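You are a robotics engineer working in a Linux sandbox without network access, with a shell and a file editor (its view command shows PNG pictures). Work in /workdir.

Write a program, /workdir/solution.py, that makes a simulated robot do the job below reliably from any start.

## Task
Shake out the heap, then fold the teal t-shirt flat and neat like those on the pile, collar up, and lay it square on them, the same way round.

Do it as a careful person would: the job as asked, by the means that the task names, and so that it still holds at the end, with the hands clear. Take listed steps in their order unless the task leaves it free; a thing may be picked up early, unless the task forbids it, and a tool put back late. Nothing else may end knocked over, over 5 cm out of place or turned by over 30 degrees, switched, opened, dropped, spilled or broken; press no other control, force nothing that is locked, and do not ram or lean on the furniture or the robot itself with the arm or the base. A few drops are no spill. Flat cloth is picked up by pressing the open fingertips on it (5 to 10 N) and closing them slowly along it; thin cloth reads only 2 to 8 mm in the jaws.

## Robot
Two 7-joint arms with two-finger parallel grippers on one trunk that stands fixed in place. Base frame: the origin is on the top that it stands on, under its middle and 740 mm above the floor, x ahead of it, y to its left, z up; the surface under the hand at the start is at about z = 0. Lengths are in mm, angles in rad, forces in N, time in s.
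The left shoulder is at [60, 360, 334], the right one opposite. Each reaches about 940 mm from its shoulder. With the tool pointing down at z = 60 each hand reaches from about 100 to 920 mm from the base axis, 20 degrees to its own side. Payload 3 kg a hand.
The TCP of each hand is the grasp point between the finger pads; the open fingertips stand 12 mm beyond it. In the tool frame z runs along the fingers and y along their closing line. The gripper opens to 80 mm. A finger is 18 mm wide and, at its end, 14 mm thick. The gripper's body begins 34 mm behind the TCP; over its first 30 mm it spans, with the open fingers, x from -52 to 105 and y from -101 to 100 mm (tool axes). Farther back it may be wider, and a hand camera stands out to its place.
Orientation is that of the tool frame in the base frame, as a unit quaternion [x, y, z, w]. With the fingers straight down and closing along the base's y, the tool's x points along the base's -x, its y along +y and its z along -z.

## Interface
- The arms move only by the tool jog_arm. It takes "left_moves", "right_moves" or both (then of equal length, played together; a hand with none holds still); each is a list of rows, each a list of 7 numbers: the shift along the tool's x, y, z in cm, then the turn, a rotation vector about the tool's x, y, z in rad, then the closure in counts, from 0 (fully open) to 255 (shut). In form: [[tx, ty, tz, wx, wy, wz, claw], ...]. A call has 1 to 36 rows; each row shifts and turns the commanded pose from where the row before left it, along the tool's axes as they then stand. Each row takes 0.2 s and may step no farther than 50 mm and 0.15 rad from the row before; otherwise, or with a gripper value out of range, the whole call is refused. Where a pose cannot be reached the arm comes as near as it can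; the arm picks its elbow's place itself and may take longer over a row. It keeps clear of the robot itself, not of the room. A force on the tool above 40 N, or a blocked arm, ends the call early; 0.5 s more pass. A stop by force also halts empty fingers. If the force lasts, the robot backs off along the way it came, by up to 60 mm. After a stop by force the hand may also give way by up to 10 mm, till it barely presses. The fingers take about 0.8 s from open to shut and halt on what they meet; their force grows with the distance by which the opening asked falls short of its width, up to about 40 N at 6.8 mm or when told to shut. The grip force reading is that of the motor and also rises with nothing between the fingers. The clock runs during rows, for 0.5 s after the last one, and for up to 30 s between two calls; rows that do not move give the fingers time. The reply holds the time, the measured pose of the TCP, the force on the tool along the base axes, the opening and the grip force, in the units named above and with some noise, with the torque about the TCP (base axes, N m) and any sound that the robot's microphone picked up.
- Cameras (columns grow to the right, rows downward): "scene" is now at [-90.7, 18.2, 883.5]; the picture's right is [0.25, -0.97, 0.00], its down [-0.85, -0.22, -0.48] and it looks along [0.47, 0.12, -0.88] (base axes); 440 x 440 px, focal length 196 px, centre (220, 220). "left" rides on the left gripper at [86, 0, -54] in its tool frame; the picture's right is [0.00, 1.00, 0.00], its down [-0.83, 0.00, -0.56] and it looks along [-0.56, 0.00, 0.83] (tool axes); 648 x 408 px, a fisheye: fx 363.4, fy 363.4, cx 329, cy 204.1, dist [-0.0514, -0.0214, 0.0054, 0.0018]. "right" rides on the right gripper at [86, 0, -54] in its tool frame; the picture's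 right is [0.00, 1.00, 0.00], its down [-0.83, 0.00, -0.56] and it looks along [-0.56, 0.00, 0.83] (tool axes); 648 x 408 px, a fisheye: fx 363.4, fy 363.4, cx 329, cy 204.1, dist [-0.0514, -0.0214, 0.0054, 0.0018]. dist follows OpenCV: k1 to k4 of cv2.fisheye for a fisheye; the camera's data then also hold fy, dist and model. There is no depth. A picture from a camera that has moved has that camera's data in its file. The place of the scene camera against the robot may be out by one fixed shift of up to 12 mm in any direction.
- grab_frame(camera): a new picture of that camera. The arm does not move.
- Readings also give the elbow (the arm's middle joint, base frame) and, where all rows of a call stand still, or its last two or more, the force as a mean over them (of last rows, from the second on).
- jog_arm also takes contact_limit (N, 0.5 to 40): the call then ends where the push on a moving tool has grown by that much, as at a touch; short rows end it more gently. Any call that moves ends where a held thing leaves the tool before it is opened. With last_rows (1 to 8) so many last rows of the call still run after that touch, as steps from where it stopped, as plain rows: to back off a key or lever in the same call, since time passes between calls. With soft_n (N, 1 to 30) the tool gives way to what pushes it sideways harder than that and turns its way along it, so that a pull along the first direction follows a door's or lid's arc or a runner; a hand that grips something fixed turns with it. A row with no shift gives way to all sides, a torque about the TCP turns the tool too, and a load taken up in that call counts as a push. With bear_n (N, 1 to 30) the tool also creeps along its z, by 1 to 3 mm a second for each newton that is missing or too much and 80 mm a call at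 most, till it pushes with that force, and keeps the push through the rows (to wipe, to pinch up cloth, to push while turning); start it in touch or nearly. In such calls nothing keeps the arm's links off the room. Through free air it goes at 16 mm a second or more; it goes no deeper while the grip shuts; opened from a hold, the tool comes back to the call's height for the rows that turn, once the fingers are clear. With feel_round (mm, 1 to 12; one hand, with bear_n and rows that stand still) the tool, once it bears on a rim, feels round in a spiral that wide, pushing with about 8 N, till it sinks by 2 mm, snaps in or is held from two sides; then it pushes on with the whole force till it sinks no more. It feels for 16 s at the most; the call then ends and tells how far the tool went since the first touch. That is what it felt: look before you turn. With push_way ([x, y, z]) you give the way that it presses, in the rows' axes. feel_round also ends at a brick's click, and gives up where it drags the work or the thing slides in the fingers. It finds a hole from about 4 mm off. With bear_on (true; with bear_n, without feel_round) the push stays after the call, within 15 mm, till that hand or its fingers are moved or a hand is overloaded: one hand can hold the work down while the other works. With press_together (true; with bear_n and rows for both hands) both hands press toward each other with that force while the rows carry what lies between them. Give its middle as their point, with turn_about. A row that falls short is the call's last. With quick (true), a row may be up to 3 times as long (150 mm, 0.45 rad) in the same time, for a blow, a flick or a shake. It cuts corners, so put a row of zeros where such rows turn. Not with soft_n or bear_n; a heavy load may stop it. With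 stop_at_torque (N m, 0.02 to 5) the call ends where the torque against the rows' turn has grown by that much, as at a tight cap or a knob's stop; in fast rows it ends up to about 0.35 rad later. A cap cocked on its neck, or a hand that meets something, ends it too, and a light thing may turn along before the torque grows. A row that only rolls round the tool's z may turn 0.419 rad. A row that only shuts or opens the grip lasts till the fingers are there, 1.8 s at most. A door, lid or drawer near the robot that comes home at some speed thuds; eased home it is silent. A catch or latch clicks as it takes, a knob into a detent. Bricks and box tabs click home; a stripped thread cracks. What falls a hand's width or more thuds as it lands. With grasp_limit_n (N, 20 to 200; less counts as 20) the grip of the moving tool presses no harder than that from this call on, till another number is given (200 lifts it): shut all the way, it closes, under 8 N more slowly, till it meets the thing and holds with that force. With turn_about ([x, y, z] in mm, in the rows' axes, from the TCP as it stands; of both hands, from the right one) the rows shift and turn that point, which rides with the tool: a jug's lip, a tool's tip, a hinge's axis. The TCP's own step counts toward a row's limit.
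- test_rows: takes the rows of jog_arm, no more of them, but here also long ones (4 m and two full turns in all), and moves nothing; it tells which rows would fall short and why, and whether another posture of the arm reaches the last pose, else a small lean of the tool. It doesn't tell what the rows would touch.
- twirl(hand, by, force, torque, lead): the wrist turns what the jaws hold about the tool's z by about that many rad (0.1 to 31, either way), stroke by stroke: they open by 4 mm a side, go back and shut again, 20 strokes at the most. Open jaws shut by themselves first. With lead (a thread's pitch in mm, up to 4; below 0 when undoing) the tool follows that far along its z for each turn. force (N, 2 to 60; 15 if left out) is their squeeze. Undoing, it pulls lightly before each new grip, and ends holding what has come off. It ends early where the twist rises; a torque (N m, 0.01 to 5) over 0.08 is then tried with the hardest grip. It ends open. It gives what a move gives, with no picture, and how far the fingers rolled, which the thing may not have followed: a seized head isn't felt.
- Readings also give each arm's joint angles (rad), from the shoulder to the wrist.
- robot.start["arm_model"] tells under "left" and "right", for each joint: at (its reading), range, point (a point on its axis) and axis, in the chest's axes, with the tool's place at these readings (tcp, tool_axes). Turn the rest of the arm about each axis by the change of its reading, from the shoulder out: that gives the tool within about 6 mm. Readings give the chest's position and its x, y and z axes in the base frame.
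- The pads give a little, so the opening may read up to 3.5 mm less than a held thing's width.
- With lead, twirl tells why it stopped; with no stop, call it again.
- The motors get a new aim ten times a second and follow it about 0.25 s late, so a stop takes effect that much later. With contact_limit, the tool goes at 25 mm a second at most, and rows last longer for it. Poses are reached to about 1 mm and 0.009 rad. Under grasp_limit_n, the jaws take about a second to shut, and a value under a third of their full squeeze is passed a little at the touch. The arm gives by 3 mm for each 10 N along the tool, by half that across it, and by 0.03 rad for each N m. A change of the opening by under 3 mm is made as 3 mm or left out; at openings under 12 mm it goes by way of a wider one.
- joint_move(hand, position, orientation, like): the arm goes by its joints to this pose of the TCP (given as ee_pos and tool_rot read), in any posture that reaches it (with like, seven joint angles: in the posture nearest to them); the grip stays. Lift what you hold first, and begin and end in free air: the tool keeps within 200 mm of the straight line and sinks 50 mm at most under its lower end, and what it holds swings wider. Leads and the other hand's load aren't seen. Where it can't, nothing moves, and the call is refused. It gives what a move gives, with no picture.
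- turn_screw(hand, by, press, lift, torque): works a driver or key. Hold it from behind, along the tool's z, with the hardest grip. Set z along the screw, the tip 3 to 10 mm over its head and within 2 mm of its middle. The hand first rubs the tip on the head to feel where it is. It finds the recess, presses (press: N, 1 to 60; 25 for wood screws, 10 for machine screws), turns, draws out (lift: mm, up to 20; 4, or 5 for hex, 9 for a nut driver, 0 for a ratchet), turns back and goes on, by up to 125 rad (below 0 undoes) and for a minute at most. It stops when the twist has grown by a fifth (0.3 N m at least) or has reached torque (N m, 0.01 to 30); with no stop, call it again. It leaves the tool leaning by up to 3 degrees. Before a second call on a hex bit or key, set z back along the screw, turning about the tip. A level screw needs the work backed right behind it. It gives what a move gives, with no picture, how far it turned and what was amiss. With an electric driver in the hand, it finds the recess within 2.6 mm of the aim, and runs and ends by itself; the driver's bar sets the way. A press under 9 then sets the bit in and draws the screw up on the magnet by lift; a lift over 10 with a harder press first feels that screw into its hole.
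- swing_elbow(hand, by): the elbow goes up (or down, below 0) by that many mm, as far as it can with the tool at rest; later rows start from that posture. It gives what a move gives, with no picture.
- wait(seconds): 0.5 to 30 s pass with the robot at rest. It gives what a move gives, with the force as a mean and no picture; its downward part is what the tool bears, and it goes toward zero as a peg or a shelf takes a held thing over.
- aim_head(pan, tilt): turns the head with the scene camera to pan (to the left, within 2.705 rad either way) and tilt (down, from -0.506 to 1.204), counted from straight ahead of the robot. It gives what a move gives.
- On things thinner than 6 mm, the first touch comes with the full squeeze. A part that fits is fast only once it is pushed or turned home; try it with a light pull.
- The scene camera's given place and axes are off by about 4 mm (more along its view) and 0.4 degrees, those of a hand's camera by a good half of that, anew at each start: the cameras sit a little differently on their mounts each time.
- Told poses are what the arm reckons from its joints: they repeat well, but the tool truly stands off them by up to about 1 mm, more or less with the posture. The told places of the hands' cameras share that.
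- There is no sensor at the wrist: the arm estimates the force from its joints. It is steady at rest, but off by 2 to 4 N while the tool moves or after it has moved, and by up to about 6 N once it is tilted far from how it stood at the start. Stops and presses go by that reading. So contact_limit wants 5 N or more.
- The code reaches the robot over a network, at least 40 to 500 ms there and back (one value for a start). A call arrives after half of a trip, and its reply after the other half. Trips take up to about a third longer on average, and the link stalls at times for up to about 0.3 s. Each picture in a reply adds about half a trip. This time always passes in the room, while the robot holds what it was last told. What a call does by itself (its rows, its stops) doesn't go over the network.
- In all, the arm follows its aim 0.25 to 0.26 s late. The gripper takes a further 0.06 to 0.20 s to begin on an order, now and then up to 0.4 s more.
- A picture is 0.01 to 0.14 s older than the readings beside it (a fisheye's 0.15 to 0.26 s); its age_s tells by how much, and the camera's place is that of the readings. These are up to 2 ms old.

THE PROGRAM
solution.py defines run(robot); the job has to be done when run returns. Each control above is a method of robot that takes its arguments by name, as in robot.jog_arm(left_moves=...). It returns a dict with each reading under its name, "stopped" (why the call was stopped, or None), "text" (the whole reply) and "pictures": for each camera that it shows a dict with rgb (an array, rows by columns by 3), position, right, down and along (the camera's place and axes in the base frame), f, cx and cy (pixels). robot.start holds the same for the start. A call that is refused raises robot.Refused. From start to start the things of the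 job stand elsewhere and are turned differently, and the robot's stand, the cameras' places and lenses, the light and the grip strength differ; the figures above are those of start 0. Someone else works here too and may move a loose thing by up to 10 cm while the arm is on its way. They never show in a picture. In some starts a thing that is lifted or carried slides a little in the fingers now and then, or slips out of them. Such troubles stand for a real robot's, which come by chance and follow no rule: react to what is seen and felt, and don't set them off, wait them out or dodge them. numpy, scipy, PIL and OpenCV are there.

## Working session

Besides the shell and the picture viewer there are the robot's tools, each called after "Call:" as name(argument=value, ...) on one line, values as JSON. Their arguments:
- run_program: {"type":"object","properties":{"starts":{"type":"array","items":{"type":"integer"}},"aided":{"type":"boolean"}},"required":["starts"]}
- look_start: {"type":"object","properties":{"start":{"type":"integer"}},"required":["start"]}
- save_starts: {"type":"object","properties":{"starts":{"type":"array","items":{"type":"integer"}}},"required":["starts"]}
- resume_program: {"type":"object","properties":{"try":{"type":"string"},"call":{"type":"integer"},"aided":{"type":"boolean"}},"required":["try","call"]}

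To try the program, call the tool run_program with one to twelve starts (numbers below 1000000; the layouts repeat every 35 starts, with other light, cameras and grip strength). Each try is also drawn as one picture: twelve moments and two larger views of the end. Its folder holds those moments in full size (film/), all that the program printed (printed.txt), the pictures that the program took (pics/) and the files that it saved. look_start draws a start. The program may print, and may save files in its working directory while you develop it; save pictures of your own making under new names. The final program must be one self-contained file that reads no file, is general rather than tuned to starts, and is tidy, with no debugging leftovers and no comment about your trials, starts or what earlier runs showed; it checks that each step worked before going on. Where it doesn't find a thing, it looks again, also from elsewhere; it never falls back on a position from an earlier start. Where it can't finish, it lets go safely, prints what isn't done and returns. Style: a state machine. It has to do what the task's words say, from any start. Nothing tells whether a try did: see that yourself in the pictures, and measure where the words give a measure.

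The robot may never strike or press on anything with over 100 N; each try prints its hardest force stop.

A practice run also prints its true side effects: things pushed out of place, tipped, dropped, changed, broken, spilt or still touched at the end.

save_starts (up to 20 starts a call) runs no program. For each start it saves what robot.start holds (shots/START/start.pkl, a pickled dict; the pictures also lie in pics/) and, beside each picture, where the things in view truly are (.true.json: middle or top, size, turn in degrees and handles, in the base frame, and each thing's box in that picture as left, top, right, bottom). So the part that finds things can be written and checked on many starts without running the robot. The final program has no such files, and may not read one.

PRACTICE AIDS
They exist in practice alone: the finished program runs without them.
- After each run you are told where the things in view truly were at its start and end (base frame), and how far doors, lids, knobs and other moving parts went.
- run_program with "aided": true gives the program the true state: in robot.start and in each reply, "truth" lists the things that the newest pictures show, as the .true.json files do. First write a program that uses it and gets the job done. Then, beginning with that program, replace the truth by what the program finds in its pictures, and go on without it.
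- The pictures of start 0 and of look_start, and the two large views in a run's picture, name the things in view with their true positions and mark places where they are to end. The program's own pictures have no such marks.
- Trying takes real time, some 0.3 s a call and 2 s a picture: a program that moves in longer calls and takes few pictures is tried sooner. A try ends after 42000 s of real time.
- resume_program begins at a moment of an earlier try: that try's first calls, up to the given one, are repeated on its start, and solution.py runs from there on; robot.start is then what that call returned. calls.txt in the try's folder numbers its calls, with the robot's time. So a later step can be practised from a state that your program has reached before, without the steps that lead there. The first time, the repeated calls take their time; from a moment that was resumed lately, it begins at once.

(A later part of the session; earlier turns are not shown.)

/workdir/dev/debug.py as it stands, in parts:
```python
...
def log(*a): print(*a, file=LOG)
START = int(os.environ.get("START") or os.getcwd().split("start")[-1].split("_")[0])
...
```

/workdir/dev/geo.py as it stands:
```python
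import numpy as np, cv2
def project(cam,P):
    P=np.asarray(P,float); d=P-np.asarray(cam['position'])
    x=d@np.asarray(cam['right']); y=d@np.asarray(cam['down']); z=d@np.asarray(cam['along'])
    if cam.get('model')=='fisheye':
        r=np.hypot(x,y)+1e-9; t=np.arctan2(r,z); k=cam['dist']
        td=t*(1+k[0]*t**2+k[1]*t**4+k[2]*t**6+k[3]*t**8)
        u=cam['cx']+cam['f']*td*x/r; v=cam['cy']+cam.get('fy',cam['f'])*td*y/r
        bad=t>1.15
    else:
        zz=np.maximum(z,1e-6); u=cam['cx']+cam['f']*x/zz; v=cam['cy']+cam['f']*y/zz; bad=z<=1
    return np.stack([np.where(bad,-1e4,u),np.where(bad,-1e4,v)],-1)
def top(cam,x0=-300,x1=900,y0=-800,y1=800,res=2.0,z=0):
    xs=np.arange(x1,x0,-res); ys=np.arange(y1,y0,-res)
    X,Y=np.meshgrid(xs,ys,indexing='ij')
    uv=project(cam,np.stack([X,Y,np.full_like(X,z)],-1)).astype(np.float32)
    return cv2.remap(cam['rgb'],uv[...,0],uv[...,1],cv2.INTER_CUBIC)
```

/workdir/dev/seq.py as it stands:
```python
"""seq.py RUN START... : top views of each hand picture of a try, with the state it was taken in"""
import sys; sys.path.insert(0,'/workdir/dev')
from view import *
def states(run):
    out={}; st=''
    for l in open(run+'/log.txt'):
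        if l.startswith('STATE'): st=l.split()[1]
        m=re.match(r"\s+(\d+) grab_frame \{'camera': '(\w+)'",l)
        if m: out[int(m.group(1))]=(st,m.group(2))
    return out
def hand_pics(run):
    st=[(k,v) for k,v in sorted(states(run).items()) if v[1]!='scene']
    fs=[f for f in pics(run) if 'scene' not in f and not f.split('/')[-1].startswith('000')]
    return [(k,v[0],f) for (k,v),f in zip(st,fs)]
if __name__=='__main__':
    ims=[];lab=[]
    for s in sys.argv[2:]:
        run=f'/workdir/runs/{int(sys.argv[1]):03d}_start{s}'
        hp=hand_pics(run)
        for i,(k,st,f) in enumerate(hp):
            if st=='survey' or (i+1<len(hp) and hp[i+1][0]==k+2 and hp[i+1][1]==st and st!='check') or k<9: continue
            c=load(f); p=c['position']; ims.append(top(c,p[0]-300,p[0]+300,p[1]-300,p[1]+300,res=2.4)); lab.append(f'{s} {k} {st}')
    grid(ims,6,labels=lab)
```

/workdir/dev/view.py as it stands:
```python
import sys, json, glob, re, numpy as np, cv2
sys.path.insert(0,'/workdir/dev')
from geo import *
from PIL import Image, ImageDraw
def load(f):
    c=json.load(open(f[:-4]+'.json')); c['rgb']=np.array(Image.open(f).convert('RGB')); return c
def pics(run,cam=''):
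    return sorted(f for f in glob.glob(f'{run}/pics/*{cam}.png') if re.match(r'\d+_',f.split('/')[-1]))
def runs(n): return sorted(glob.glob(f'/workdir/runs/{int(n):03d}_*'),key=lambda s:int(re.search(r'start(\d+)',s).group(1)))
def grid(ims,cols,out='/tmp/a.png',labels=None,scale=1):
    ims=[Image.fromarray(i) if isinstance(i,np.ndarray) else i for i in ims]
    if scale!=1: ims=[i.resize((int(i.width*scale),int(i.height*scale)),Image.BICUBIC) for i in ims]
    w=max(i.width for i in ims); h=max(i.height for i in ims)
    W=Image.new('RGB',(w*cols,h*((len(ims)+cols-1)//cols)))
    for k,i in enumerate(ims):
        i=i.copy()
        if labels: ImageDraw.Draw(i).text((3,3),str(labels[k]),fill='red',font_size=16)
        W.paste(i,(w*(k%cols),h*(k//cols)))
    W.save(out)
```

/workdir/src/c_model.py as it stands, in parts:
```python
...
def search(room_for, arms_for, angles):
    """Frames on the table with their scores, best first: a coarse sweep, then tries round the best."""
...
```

View /tmp/a.png

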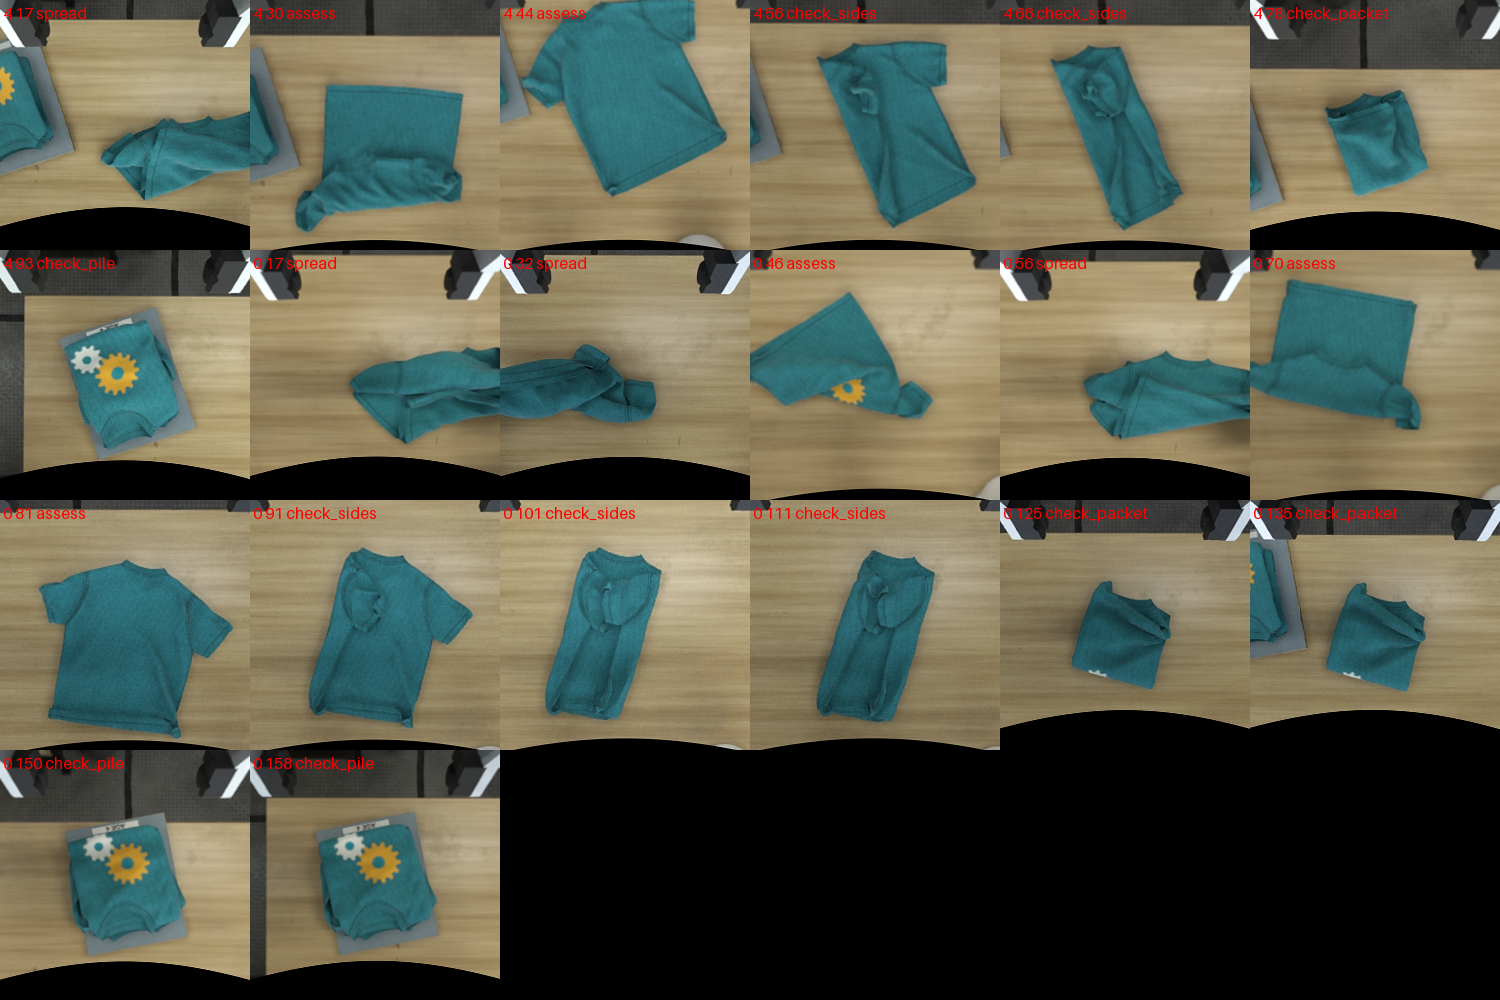

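```bash
cd /workdir && ls runs/012_start4/film runs/012_start4/pics | head -80; python3 - <<'E'
import sys; sys.path.insert(0,'dev')
from seq import *
ims=[]
for s in (4,0,16):
    hp=hand_pics(f'runs/012_start{s}')
    ims+= [load(hp[0][2])['rgb'], load(hp[-1][2])['rgb']]
grid(ims,2)
E
```

```text
runs/012_start4/film:
00_0s.png
01_23s.png
02_34s.png
03_55s.png
04_80s.png
05_110s.png
06_125s.png
07_167s.png
08_197s.png
09_236s.png
10_256s.png
11_275s.png

runs/012_start4/pics:
000_left.json
000_left.png
000_right.json
000_right.png
000_scene.json
000_scene.png
004_scene.json
004_scene.png
006_left.json
006_left.png
009_right.json
009_right.png
023_left.json
023_left.png
041_right.json
041_right.png
057_right.json
057_right.png
059_right.json
059_right.png
075_right.json
075_right.png
088_right.json
088_right.png
100_left.json
100_left.png
102_right.json
102_right.png
110_scene.json
110_scene.png
112_scene.json
112_scene.png
116_scene.json
116_scene.png
118_left.json
118_left.png
```

View /tmp/a.png

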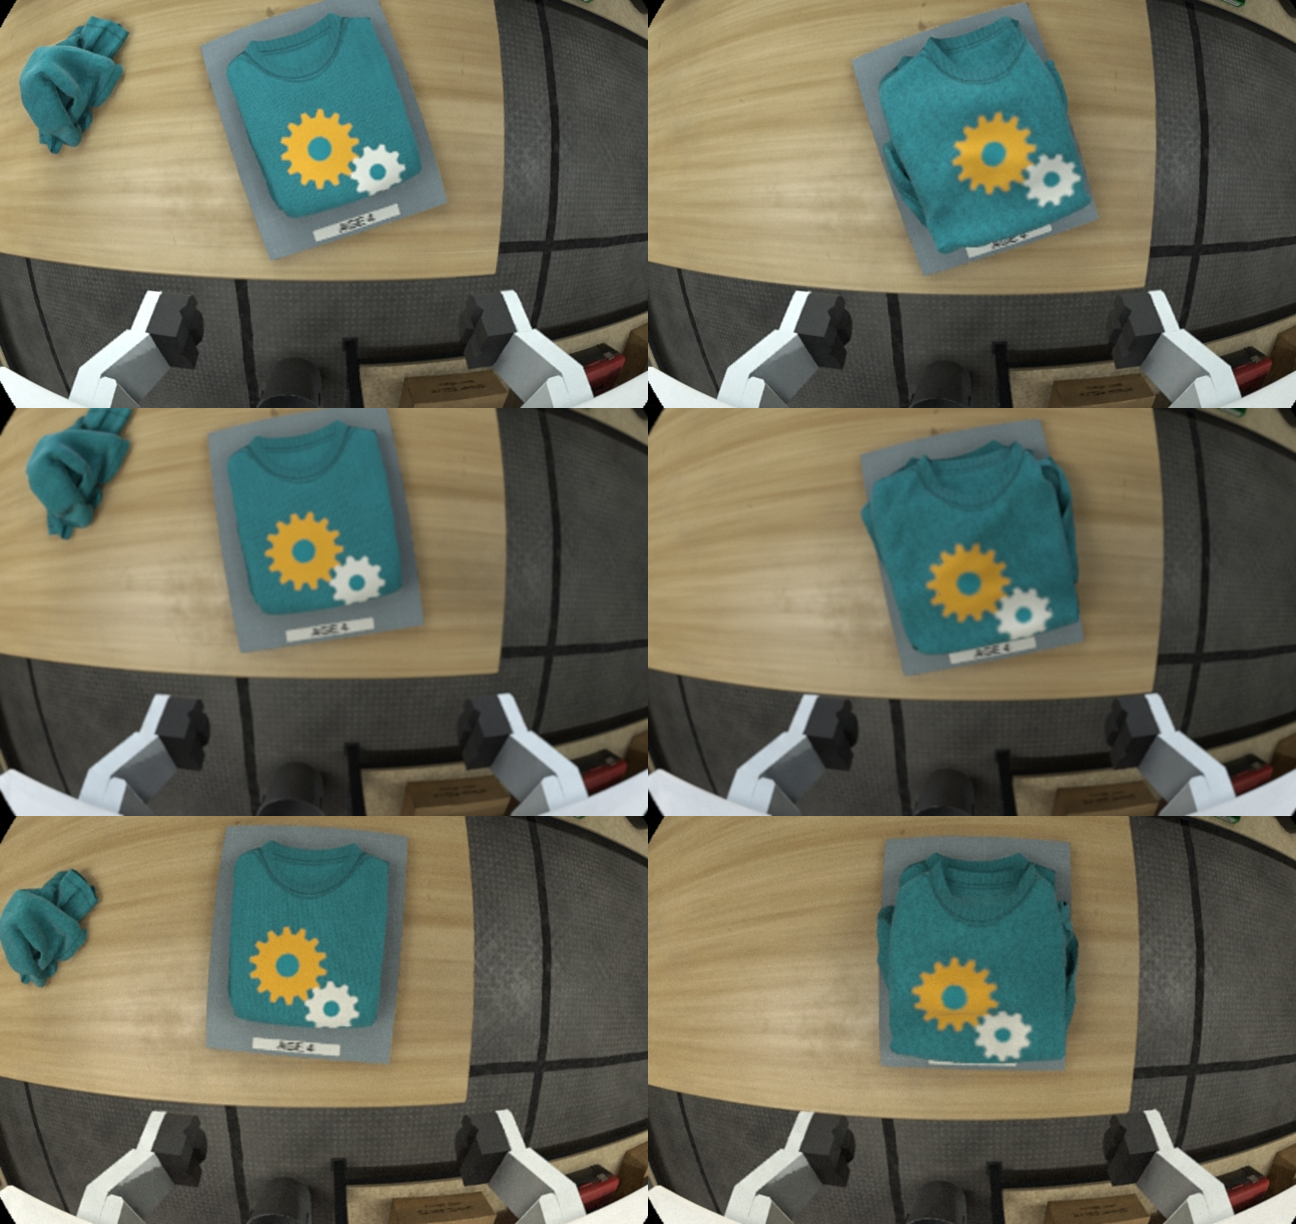

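View /workdir/runs/012_start4/film.png

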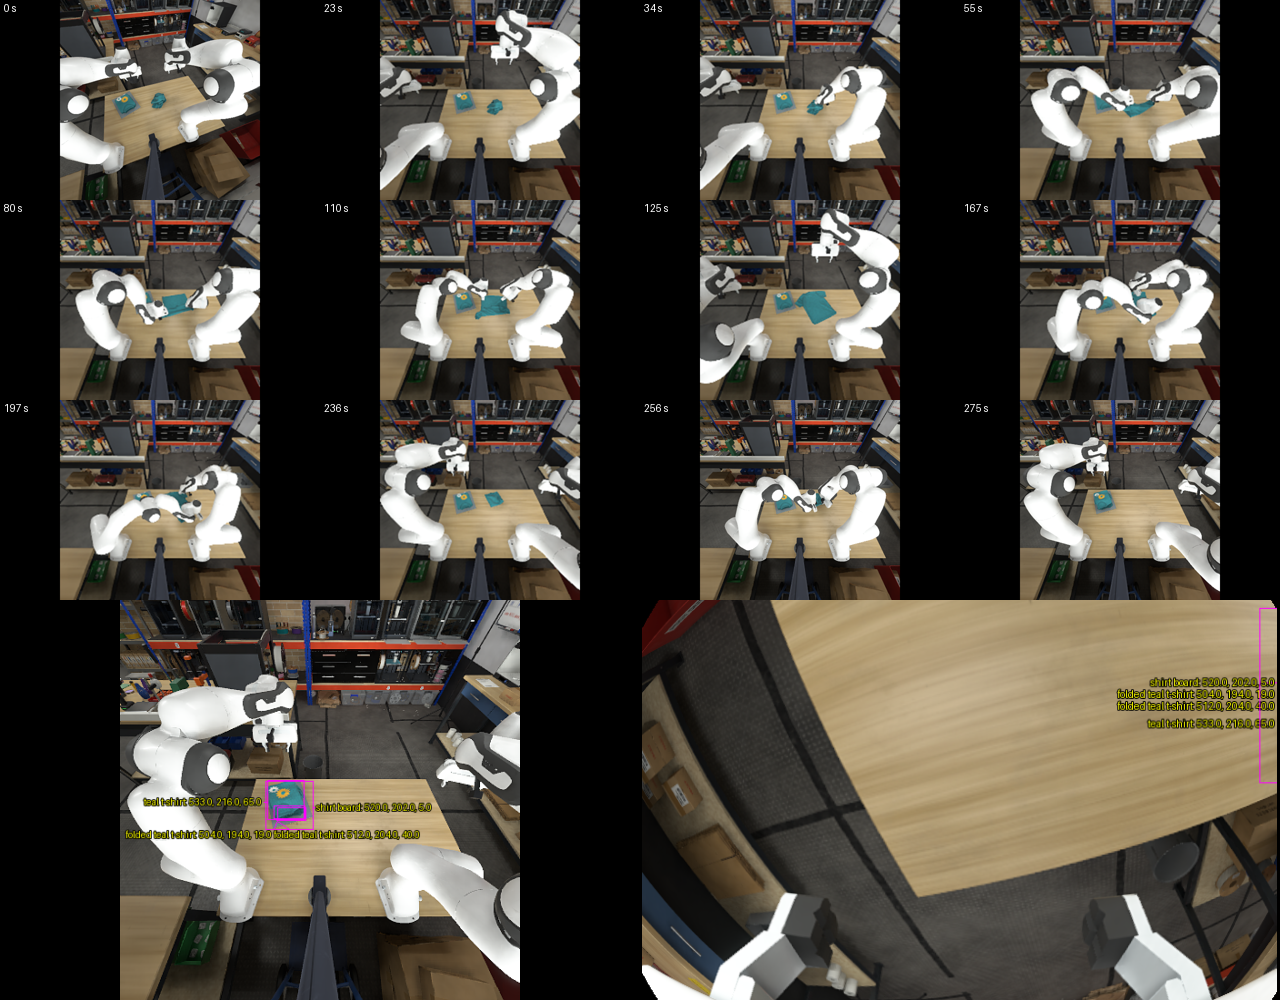

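```bash
cd /workdir && python3 dev/spreadview.py 12 1
```

```text
(no output)
```

View /tmp/a.png

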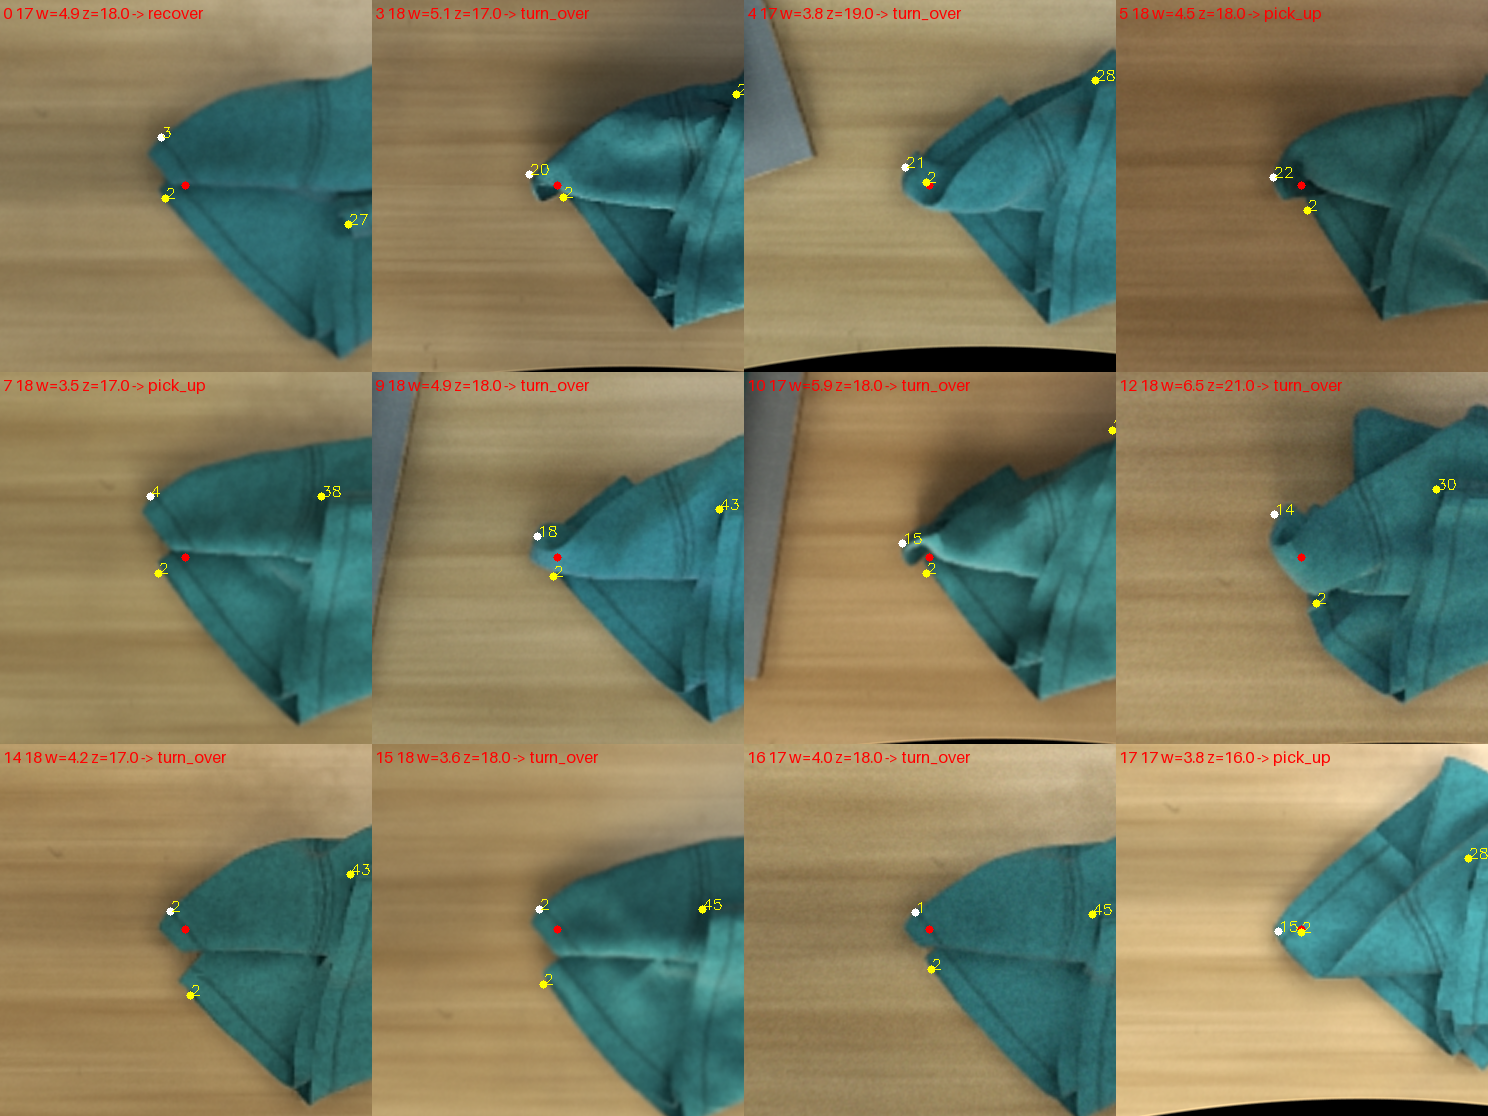

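```bash
cd /workdir && cat > dev/layview.py <<'E'
"""layview.py RUN START...: assess pictures after a spread, with the released grips and true corners"""
import sys; sys.path.insert(0,'/workdir/dev')
from seq import *
import ast
ims=[];lab=[]
for s in sys.argv[2:]:
    run=f'/workdir/runs/{int(sys.argv[1]):03d}_start{s}'; L=open(run+'/log.txt').read().split('\n'); hp=hand_pics(run)
    for n,(k,st,f) in enumerate(hp):
        if st!='assess' or (n+1<len(hp) and hp[n+1][1]=='assess' and hp[n+1][0]<=k+3): continue
        i=next(i for i,l in enumerate(L) if l.startswith(f'   {k} grab'))
        S=[j for j in range(i) if L[j].startswith('STATE')]
        prev=L[S[-2]].split()[1]
        if prev not in ('spread','regrip','recover'): continue
        m=re.search(r"'own_corners': (\[\[.*?\]\])",L[i]); own=np.array(ast.literal_eval(m.group(1))) if m else []
        g=[np.array(ast.literal_eval(x),float) for x in re.findall(r"\('.', (\[.*?\]),",L[S[-1]-3])]
        c=load(f); p=own.mean(0) if len(own) else c['position']; R=340;res=2.3; im=top(c,p[0]-R,p[0]+R,p[1]-R,p[1]+R,res=res,z=5).copy()
        px=lambda q:(int((p[1]+R-q[1])/res),int((p[0]+R-q[0])/res))
        for q in g: cv2.circle(im,px(q),5,(255,0,0),1)
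        for n,q in enumerate(own): cv2.circle(im,px(q),3,(255,255,0) if n<2 else (255,255,255),-1)
        nxt=next((l.split()[1] for l in L[i:] if l.startswith('STATE')),'')
        ims.append(im); lab.append(f'{s} {k} {prev} -> {nxt}')
grid(ims,5,labels=lab)
E
python3 dev/layview.py 12 0 3 5 7 17 9 10 12
```

```text
(no output)
```

View /tmp/a.png

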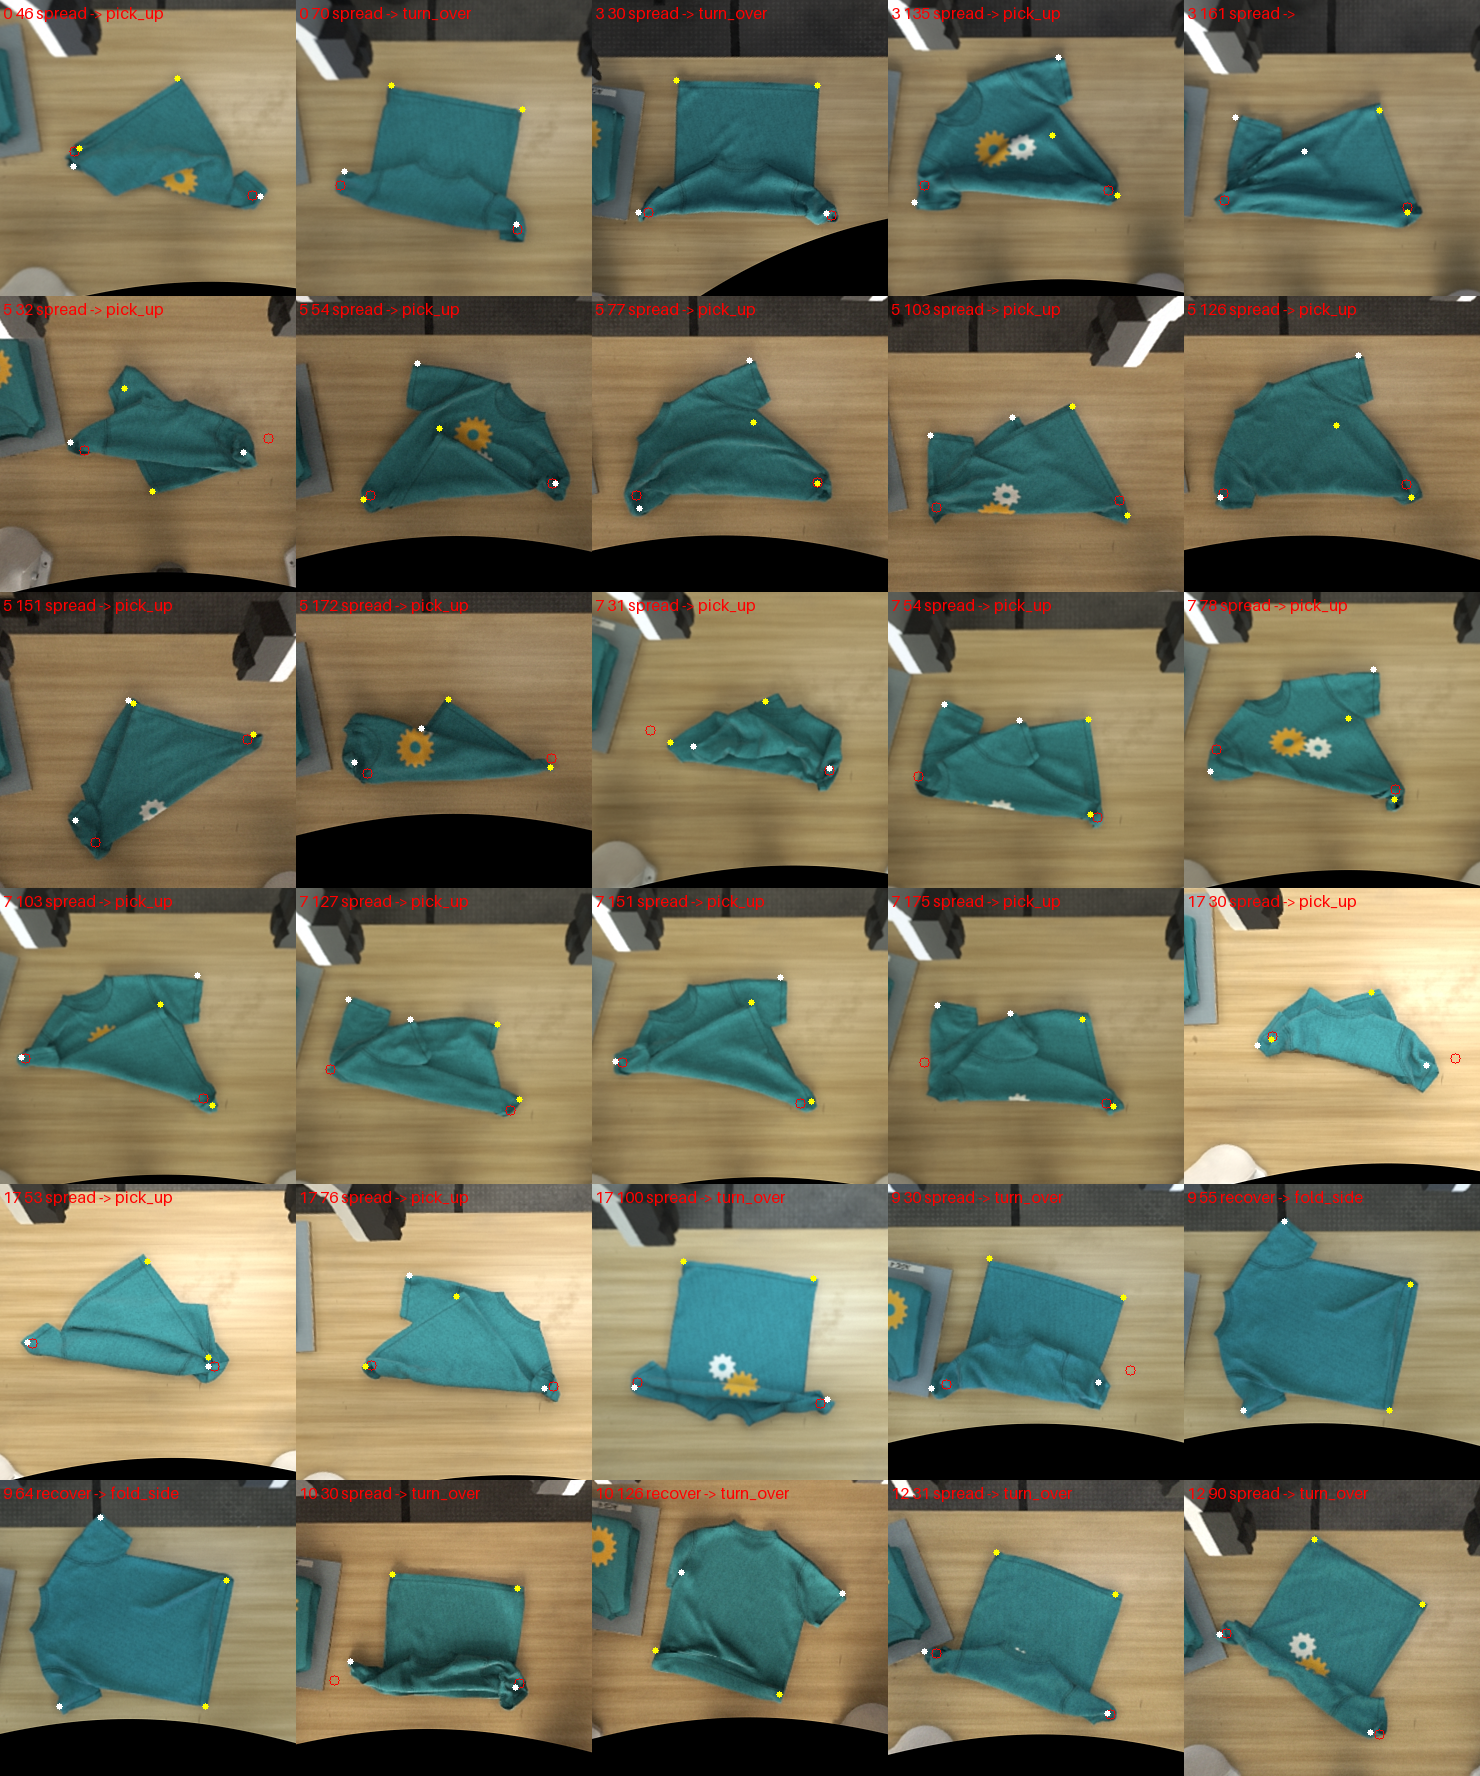

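```bash
cd /workdir && cat dev/armdata.py | head -8 && python3 - <<'E'
import sys,json,pickle; sys.path.insert(0,'dev')
from view import *
import geo
ims=[];lab=[]
for i in (1,2,11,21,26,27,30,6,8,13,20,22,28,29,31,32):
    s=pickle.load(open(f'shots/{i}/start.pkl','rb'))
    T=json.load(open(f'shots/{i}/pics/000_scene.true.json'))['things']
    im=geo.top(s['pictures']['scene'],-200,900,-750,750,res=4).copy()
    px=lambda p:(int((750-p[1])/4),int((900-p[0])/4))
    for q in ((60,360),(60,-360),(0,0)): cv2.circle(im,px(q),8,(255,0,0),1)
    ims.append(im); P=[t for t in T if t['name'].startswith('folded')]
    lab.append(f"{i} {np.round(P[0]['centre'][:2])} {P[0]['yaw']-90:.0f}" if P else i)
grid(ims,4,labels=lab)
E
```

```text
import sys,re,ast,glob,runpy; sys.path.insert(0,'/workdir/dev')
from kin import *
src=''.join(open(f'/workdir/src/{n}.py').read() for n in ('a_head','b_vision','c_model','d_arms','e_strokes','f_job'))
exec(src)
def data():
    D=[]
    for f in glob.glob('/workdir/runs/01[1-9]_*/log.txt'):
        st=''
```

View /tmp/a.png

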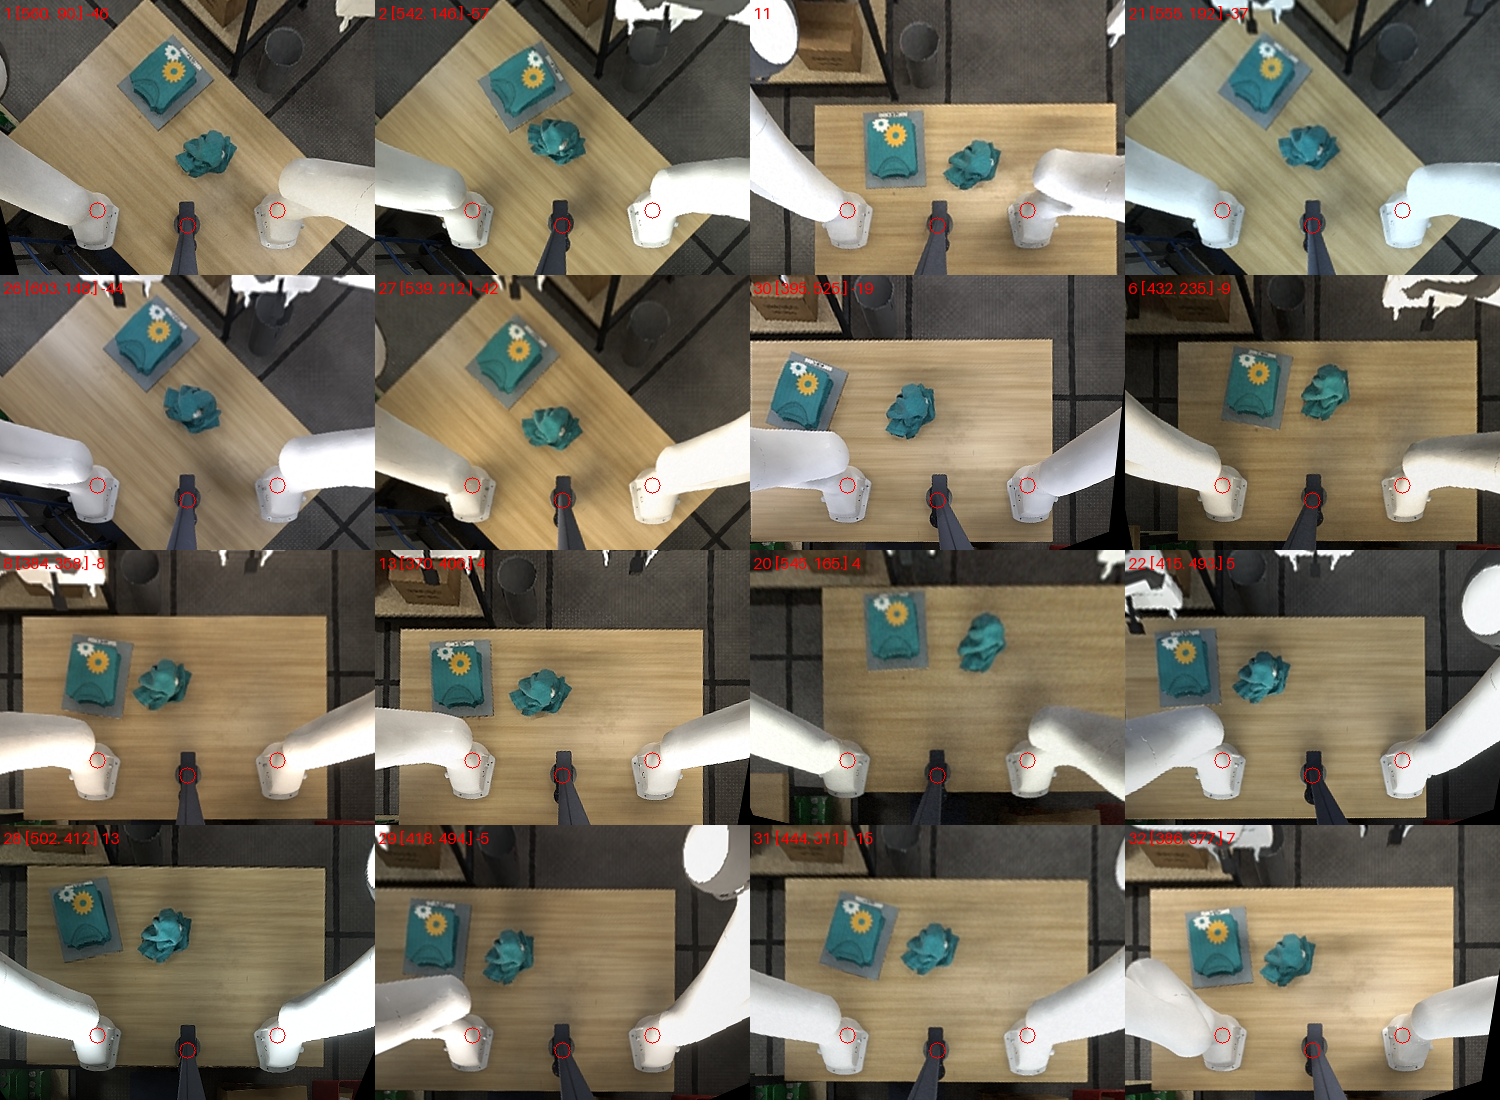

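```bash
cd /workdir && cat dev/armdata.py; for s in 14 15; do grep -n -B7 -A1 TROUBLE runs/012_start$s/log.txt | cut -c1-330 | head -42; done
```

```text
import sys,re,ast,glob,runpy; sys.path.insert(0,'/workdir/dev')
from kin import *
src=''.join(open(f'/workdir/src/{n}.py').read() for n in ('a_head','b_vision','c_model','d_arms','e_strokes','f_job'))
exec(src)
def data():
    D=[]
    for f in glob.glob('/workdir/runs/01[1-9]_*/log.txt'):
        st=''
        for l in open(f):
            if l.startswith('STATE'): st=l.split()[1]
            for m in re.finditer(r"\('(.)', (\[[^]]*\]), [\d.]+, \[[^]]*\], 'q', (\[[^]]*\])\)",l):
                h='left' if m.group(1)=='l' else 'right'; p=np.array(ast.literal_eval(m.group(2)),float); q=np.array(ast.literal_eval(m.group(3)))
                if p[2]<120: D.append((h,p,q,st,f))
    return D
if __name__=='__main__':
    print(np.round(M['left']['range'],2))
    rows=[]
    for h,p,q,st,f in data():
        x,R,P,A=fk(h,q)
        X,Y=R[:,0],R[:,1]; lean=np.arcsin(X[2]); pose=np.r_[x,np.arctan2(-X[1],-X[0]),lean,np.arcsin(-Y[2]/np.cos(lean))]
        balls,_=arm_shape(h,pose,lambda p:p[...,2])
        # wrist centre: on axis 5 nearest axis 6
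        n=np.cross(A[4],A[5]); t=np.linalg.solve(np.c_[A[4],-A[5],n],P[5]-P[4]); W=P[4]+t[0]*A[4]
        E=P[3]+A[3]*((W-P[3])@A[3])
        fing=R[:,2]; left=unit(np.cross([0,0,1.],balls[6]-SHOULDER[h])); fore=unit(balls[4]-balls[1])
        rows.append([norm(balls[4]-SHOULDER[h]),np.cross(fore,fing)@left,fing@left*SIDE[h],norm(W-balls[4]),norm(E-balls[1]),(W-balls[4])@left*SIDE[h],(E-balls[1])@left*SIDE[h],q[2],q[3],q[4],q[5]])
    R=np.array(rows); np.save('/tmp/arm.npy',R); np.set_printoptions(precision=2,suppress=True,linewidth=200)
    print(len(R))
    for a,b in ((0,220),(220,260),(260,300),(300,360),(360,450),(450,560),(560,800)):
        for c,d in ((0,0.06),(0.06,0.15),(0.15,0.5)):
            m=(R[:,0]>a)&(R[:,0]<=b)&(abs(R[:,2])>=c)&(abs(R[:,2])<d)
            if m.sum(): print((a,b),(c,d),m.sum(),'bend',np.percentile(R[m,1],[10,90]),'wrist err',np.percentile(R[m,3],[50,95]).round(),'elbow side',np.percentile(R[m,6],[5,50,95]).round(),'q4',R[m,8].mean().round(1),'q5',np.percentile(R[m,9],[5,50,95]))
102-   64 jog 25 real 5 t 194.3  ('l', [339, 540, 380], 80.0, [2, 0, -3], 'q', [-0.6, -0.7, 0.0, 2.6, 0.0, 1.3, -0.3]) ('r', [527, -38, 514], 80.0, [2, 1, 0], 'q', [0.7, 0.4, -0.3, 1.1, 0.3, 2.1, 0.5]) 
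103-   65 grab_frame {'camera': 'right'} {'corners': [[644.0, -61.0, 13.0], [660.0, 90.0, 2.0], [255.0, 99.0, 20.0], [235.0, -81.0, 2.0]], 'top_z': 48.0, 'own_corners': [[261.0, -39.0, 17.0], [260.0, 84.0, 36.0], [568.0, 31.0, 8.0], [571.0, 39.0, 43.0]]}
104-   pile [527.51 480.48   0.  ] frame [241.52  10.1    0.03] creases {1: 92, -1: 92} None
105-STATE fold_half call 65 t 194.3 real 2169
106-   hold [35.03] {'left': array([257.69,  85.05,  24.  ,  -1.54,  -0.17,   0.  ]), 'right': array([247.52, -61.57,  24.  ,   1.6 ,  -0.17,  -0.  ])}
107-   66 jog 16 real 3 t 199.1  ('l', [258, 85, 110], 80.0, [2, 1, -3], 'q', [0.7, -0.1, 0.3, 3.0, 0.7, 0.2, -1.2]) ('r', [248, -62, 110], 80.0, [2, 0, 0], 'q', [1.4, -0.1, -0.3, 2.9, 0.5, 0.1, -1.0]) 
108-   67 jog 3 real 8 t 201.8 stopped in row 3 (left hand): the arm was blocked (arm near the other arm); the commanded pose is now the measured one ('l', [259, 85, 55], 42.0, [2, 0, -2], 'q', [0.3, 0.2, 0.7, 2.9, 0.4, -0.1, -1.0]) ('r', [248, -61, 54], 42.0, [2, 0, 1], 'q', [1.4, 0.2, -0.2, 2.7, 1.4, 0.1, -1.8]) 
109:TROUBLE stopped in row 3 (left hand): the arm was blocked (arm near the other arm); the commanded pose is now the measured one
110-   pile [527.51 480.48   0.  ] frame [241.52  10.1    0.03] creases {1: 92, -1: 92} None
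--
119-   73 joint_move {'hand': 'left', 'position': [527.2, 17.2, 511.3], 'like': [0.6330086041728717, 0.0, 0.0, 2.0, 0.0, 1.5, 0.6330086041728717], 'orientation': [0.0, 0.9747941070689433, 0.0, -0.22310636213174548]}
120-   74 grab_frame {'camera': 'left'} {'corners': [[644.0, -61.0, 13.0], [660.0, 90.0, 2.0], [255.0, 101.0, 19.0], [235.0, -81.0, 2.0]], 'top_z': 48.0, 'own_corners': [[261.0, -39.0, 17.0], [258.0, 86.0, 35.0], [568.0, 31.0, 8.0], [572.0, 39.0, 43.0]]}
121-   pile [527.51 480.48   0.  ] frame [241.54  13.08   0.02] creases {1: 92, -1: 92} None
122-STATE fold_half call 74 t 219.0 real 2201
123-   hold [35.15] {'left': array([257.62,  88.15,  24.  ,  -1.55,  -0.17,   0.  ]), 'right': array([247.58, -58.32,  24.  ,   1.6 ,  -0.17,  -0.  ])}
124-   75 jog 16 real 3 t 223.6  ('l', [259, 88, 110], 80.0, [3, -1, -1], 'q', [0.8, -0.1, 0.2, 3.0, 0.8, 0.1, -1.2]) ('r', [246, -58, 110], 80.0, [1, 0, 0], 'q', [0.7, -0.1, 0.4, 2.9, 0.7, 0.2, -1.1]) 
125-   76 jog 3 real 2 t 226.1 stopped in row 3 (right hand): the arm was blocked; the commanded pose is now the measured one ('l', [259, 91, 59], 42.0, [2, 0, -2], 'q', [0.2, 0.2, 0.8, 2.9, 0.8, -0.1, -1.3]) ('r', [246, -60, 60], 42.0, [1, -2, 1], 'q', [0.6, 0.2, 0.5, 2.8, 1.0, -0.0, -1.4]) {'the left forearm leant on something
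126:TROUBLE stopped in row 3 (right hand): the arm was blocked; the commanded pose is now the measured one
127-   pile [527.51 480.48   0.  ] frame [241.54  13.08   0.02] creases {1: 92, -1: 92} None
--
136-   82 joint_move {'hand': 'left', 'position': [525.2, 18.5, 509.4], 'like': [0.6332425701150745, 0.0, 0.0, 2.0, 0.0, 1.5, 0.6332425701150745], 'orientation': [0.0, 0.9747941070689433, 0.0, -0.22310636213174548]}
137-   83 grab_frame {'camera': 'left'} {'corners': [[644.0, -61.0, 13.0], [660.0, 90.0, 2.0], [255.0, 101.0, 19.0], [235.0, -81.0, 2.0]], 'top_z': 48.0, 'own_corners': [[261.0, -39.0, 17.0], [258.0, 86.0, 35.0], [568.0, 31.0, 8.0], [572.0, 39.0, 43.0]]}
138-   pile [527.51 480.48   0.  ] frame [240.54  13.17   0.02] creases {1: 92, -1: 92} None
139-STATE fold_half call 83 t 240.0 real 2217
140-   hold [35.11] {'left': array([258.61,  88.22,  24.  ,  -1.55,  -0.17,   0.  ]), 'right': array([248.53, -58.23,  24.  ,   1.59,  -0.17,  -0.  ])}
141-   84 jog 16 real 3 t 244.7  ('l', [258, 89, 111], 80.0, [2, 0, -3], 'q', [0.8, -0.1, 0.2, 3.0, 0.7, 0.2, -1.2]) ('r', [246, -59, 109], 80.0, [1, 1, 2], 'q', [0.7, -0.1, 0.4, 2.9, 0.7, 0.2, -1.1]) 
142-   85 jog 3 real 2 t 246.9 stopped in row 3 (left hand): the arm was blocked (arm near the other arm); the commanded pose is now the measured one ('l', [259, 89, 83], 42.0, [2, 1, -2], 'q', [0.2, 0.1, 0.8, 2.9, 0.9, 0.0, -1.3]) ('r', [248, -59, 82], 42.0, [2, 0, 0], 'q', [0.7, 0.1, 0.4, 2.9, 0.8, 0.1, -1.2]) 
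143:TROUBLE stopped in row 3 (left hand): the arm was blocked (arm near the other arm); the commanded pose is now the measured one
144-   pile [527.51 480.48   0.  ] frame [240.54  13.17   0.02] creases {1: 92, -1: 92} None
99-   61 jog 28 real 6 t 189.2  ('l', [340, 539, 381], 79.6, [1, -1, 0], 'q', [-0.2, -0.7, -0.3, 2.6, -0.2, 1.3, -0.1]) ('r', [499, -5, 513], 80.0, [0, 0, 1], 'q', [0.4, 0.3, 0.2, 1.1, 0.2, 2.0, 0.7]) 
100-   62 grab_frame {'camera': 'right'} {'corners': [[619.0, 117.0, 13.0], [263.0, 169.0, 16.0], [195.0, 4.0, 12.0], [591.0, -62.0, 22.0]], 'top_z': 46.0, 'own_corners': [[221.0, 47.0, 25.0], [272.0, 129.0, 33.0], [517.0, 63.0, 22.0], [535.0, 51.0, 21.0]]}
101-   pile [428.68 482.24   0.2 ] frame [231.02  96.48  -0.18] creases {1: 92, -1: 92} None
102-STATE fold_half call 62 t 189.2 real 2016
103-   hold [6.69] {'left': array([253.98, 162.44,  24.  ,  -1.75,   0.  ,   0.  ]), 'right': array([209.94,  24.23,  24.  ,   1.39,  -0.17,  -0.  ])}
104-   63 jog 15 real 4 t 195.2  ('l', [254, 163, 108], 79.6, [1, 0, 1], 'q', [-0.2, -0.6, 1.4, 3.0, 1.2, 0.7, -1.7]) ('r', [209, 24, 111], 80.0, [0, 1, 1], 'q', [0.7, 0.1, 0.5, 2.8, 0.1, 0.1, -0.3]) 
105-   64 jog 3 real 8 t 197.7  ('l', [254, 163, 49], 41.6, [0, -1, 1], 'q', [-1.3, -0.2, 2.5, 3.0, 1.2, 0.1, -1.8]) ('r', [210, 23, 32], 41.8, [0, 0, 2], 'q', [1.0, 0.4, 0.1, 2.7, -0.2, -0.1, -0.1]) {'left hand out of reach, approached as far as the arm can': 'row 3 (row 3: the arm would meet the other arm; short by 16.0 mm and
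106:TROUBLE a hand fell short of its way
107-   pile [428.68 482.24   0.2 ] frame [231.02  96.48  -0.18] creases {1: 92, -1: 92} None
--
114-   68 joint_move {'hand': 'left', 'position': [498.3, 60.1, 514.2], 'like': [0.6000665714466386, 0.0, 0.0, 2.0, 0.0, 1.5, 0.6000665714466386], 'orientation': [0.0, 0.9747941070689433, 0.0, -0.22310636213174548]}
115-   69 grab_frame {'camera': 'left'} {'corners': [[619.0, 117.0, 13.0], [263.0, 169.0, 16.0], [195.0, 4.0, 12.0], [591.0, -62.0, 22.0]], 'top_z': 46.0, 'own_corners': [[221.0, 47.0, 25.0], [272.0, 129.0, 33.0], [517.0, 63.0, 22.0], [535.0, 51.0, 21.0]]}
116-   pile [428.68 482.24   0.2 ] frame [230.95  94.04  -0.18] creases {1: 92, -1: 92} None
117-STATE fold_half call 69 t 209.8 real 2047
118-   hold [10.37] {'left': array([254.62, 157.92,  24.  ,  -1.75,   0.  ,   0.  ]), 'right': array([211.86,  21.83,  24.  ,   1.39,  -0.17,  -0.  ])}
119-   70 jog 16 real 3 t 215.0  ('l', [255, 160, 111], 79.6, [1, 0, 2], 'q', [-0.0, -0.4, 1.1, 3.0, 0.9, 0.5, -1.6]) ('r', [212, 21, 108], 80.0, [-1, -1, 1], 'q', [0.7, 0.1, 0.5, 2.8, -0.0, 0.1, -0.2]) 
120-   71 jog 3 real 8 t 217.4  ('l', [255, 158, 49], 41.6, [0, 0, 2], 'q', [-1.3, -0.2, 2.4, 2.9, 1.1, 0.1, -1.7]) ('r', [212, 20, 32], 42.0, [-1, -1, 1], 'q', [1.1, 0.4, 0.0, 2.7, -0.3, -0.1, 0.0]) {'left hand out of reach, approached as far as the arm can': 'row 3 (row 3: the arm would meet the other arm; short by 16.0 mm and
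121:TROUBLE a hand fell short of its way
122-   pile [428.68 482.24   0.2 ] frame [230.95  94.04  -0.18] creases {1: 92, -1: 92} None
--
131-   77 joint_move {'hand': 'left', 'position': [495.0, 55.9, 515.5], 'like': [0.6101085566543631, 0.0, 0.0, 2.0, 0.0, 1.5, 0.6101085566543631], 'orientation': [0.0, 0.9747941070689433, 0.0, -0.22310636213174548]}
132-   78 grab_frame {'camera': 'left'} {'corners': [[619.0, 117.0, 13.0], [263.0, 169.0, 16.0], [195.0, 4.0, 12.0], [591.0, -62.0, 22.0]], 'top_z': 46.0, 'own_corners': [[221.0, 47.0, 25.0], [272.0, 129.0, 33.0], [517.0, 63.0, 22.0], [535.0, 51.0, 21.0]]}
133-   pile [428.68 482.24   0.2 ] frame [232.03  94.24  -0.19] creases {1: 92, -1: 92} None
134-STATE fold_half call 78 t 232.3 real 2104
135-   hold [9.78] {'left': array([255.35, 159.46,  24.  ,  -1.76,   0.  ,   0.  ]), 'right': array([210.6 ,  21.43,  24.  ,   1.38,  -0.17,  -0.  ])}
136-   79 jog 17 real 4 t 237.7  ('l', [257, 158, 109], 79.6, [0, 0, 2], 'q', [-0.0, -0.4, 1.1, 3.0, 0.9, 0.4, -1.5]) ('r', [211, 21, 110], 80.0, [0, -2, 0], 'q', [0.4, 0.1, 0.7, 2.8, -0.1, 0.1, -0.1]) 
137-   80 jog 3 real 8 t 240.2  ('l', [256, 158, 49], 41.6, [0, -1, 2], 'q', [-1.4, -0.2, 2.5, 2.9, 1.1, 0.1, -1.8]) ('r', [211, 21, 32], 42.0, [-1, -1, 0], 'q', [1.1, 0.4, -0.0, 2.7, -0.6, -0.1, 0.3]) {'left hand out of reach, approached as far as the arm can': 'row 3 (row 3: the arm would meet the other arm; short by 16.0 mm a
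138:TROUBLE a hand fell short of its way
139-   pile [428.68 482.24   0.2 ] frame [232.03  94.24  -0.19] creases {1: 92, -1: 92} None
```

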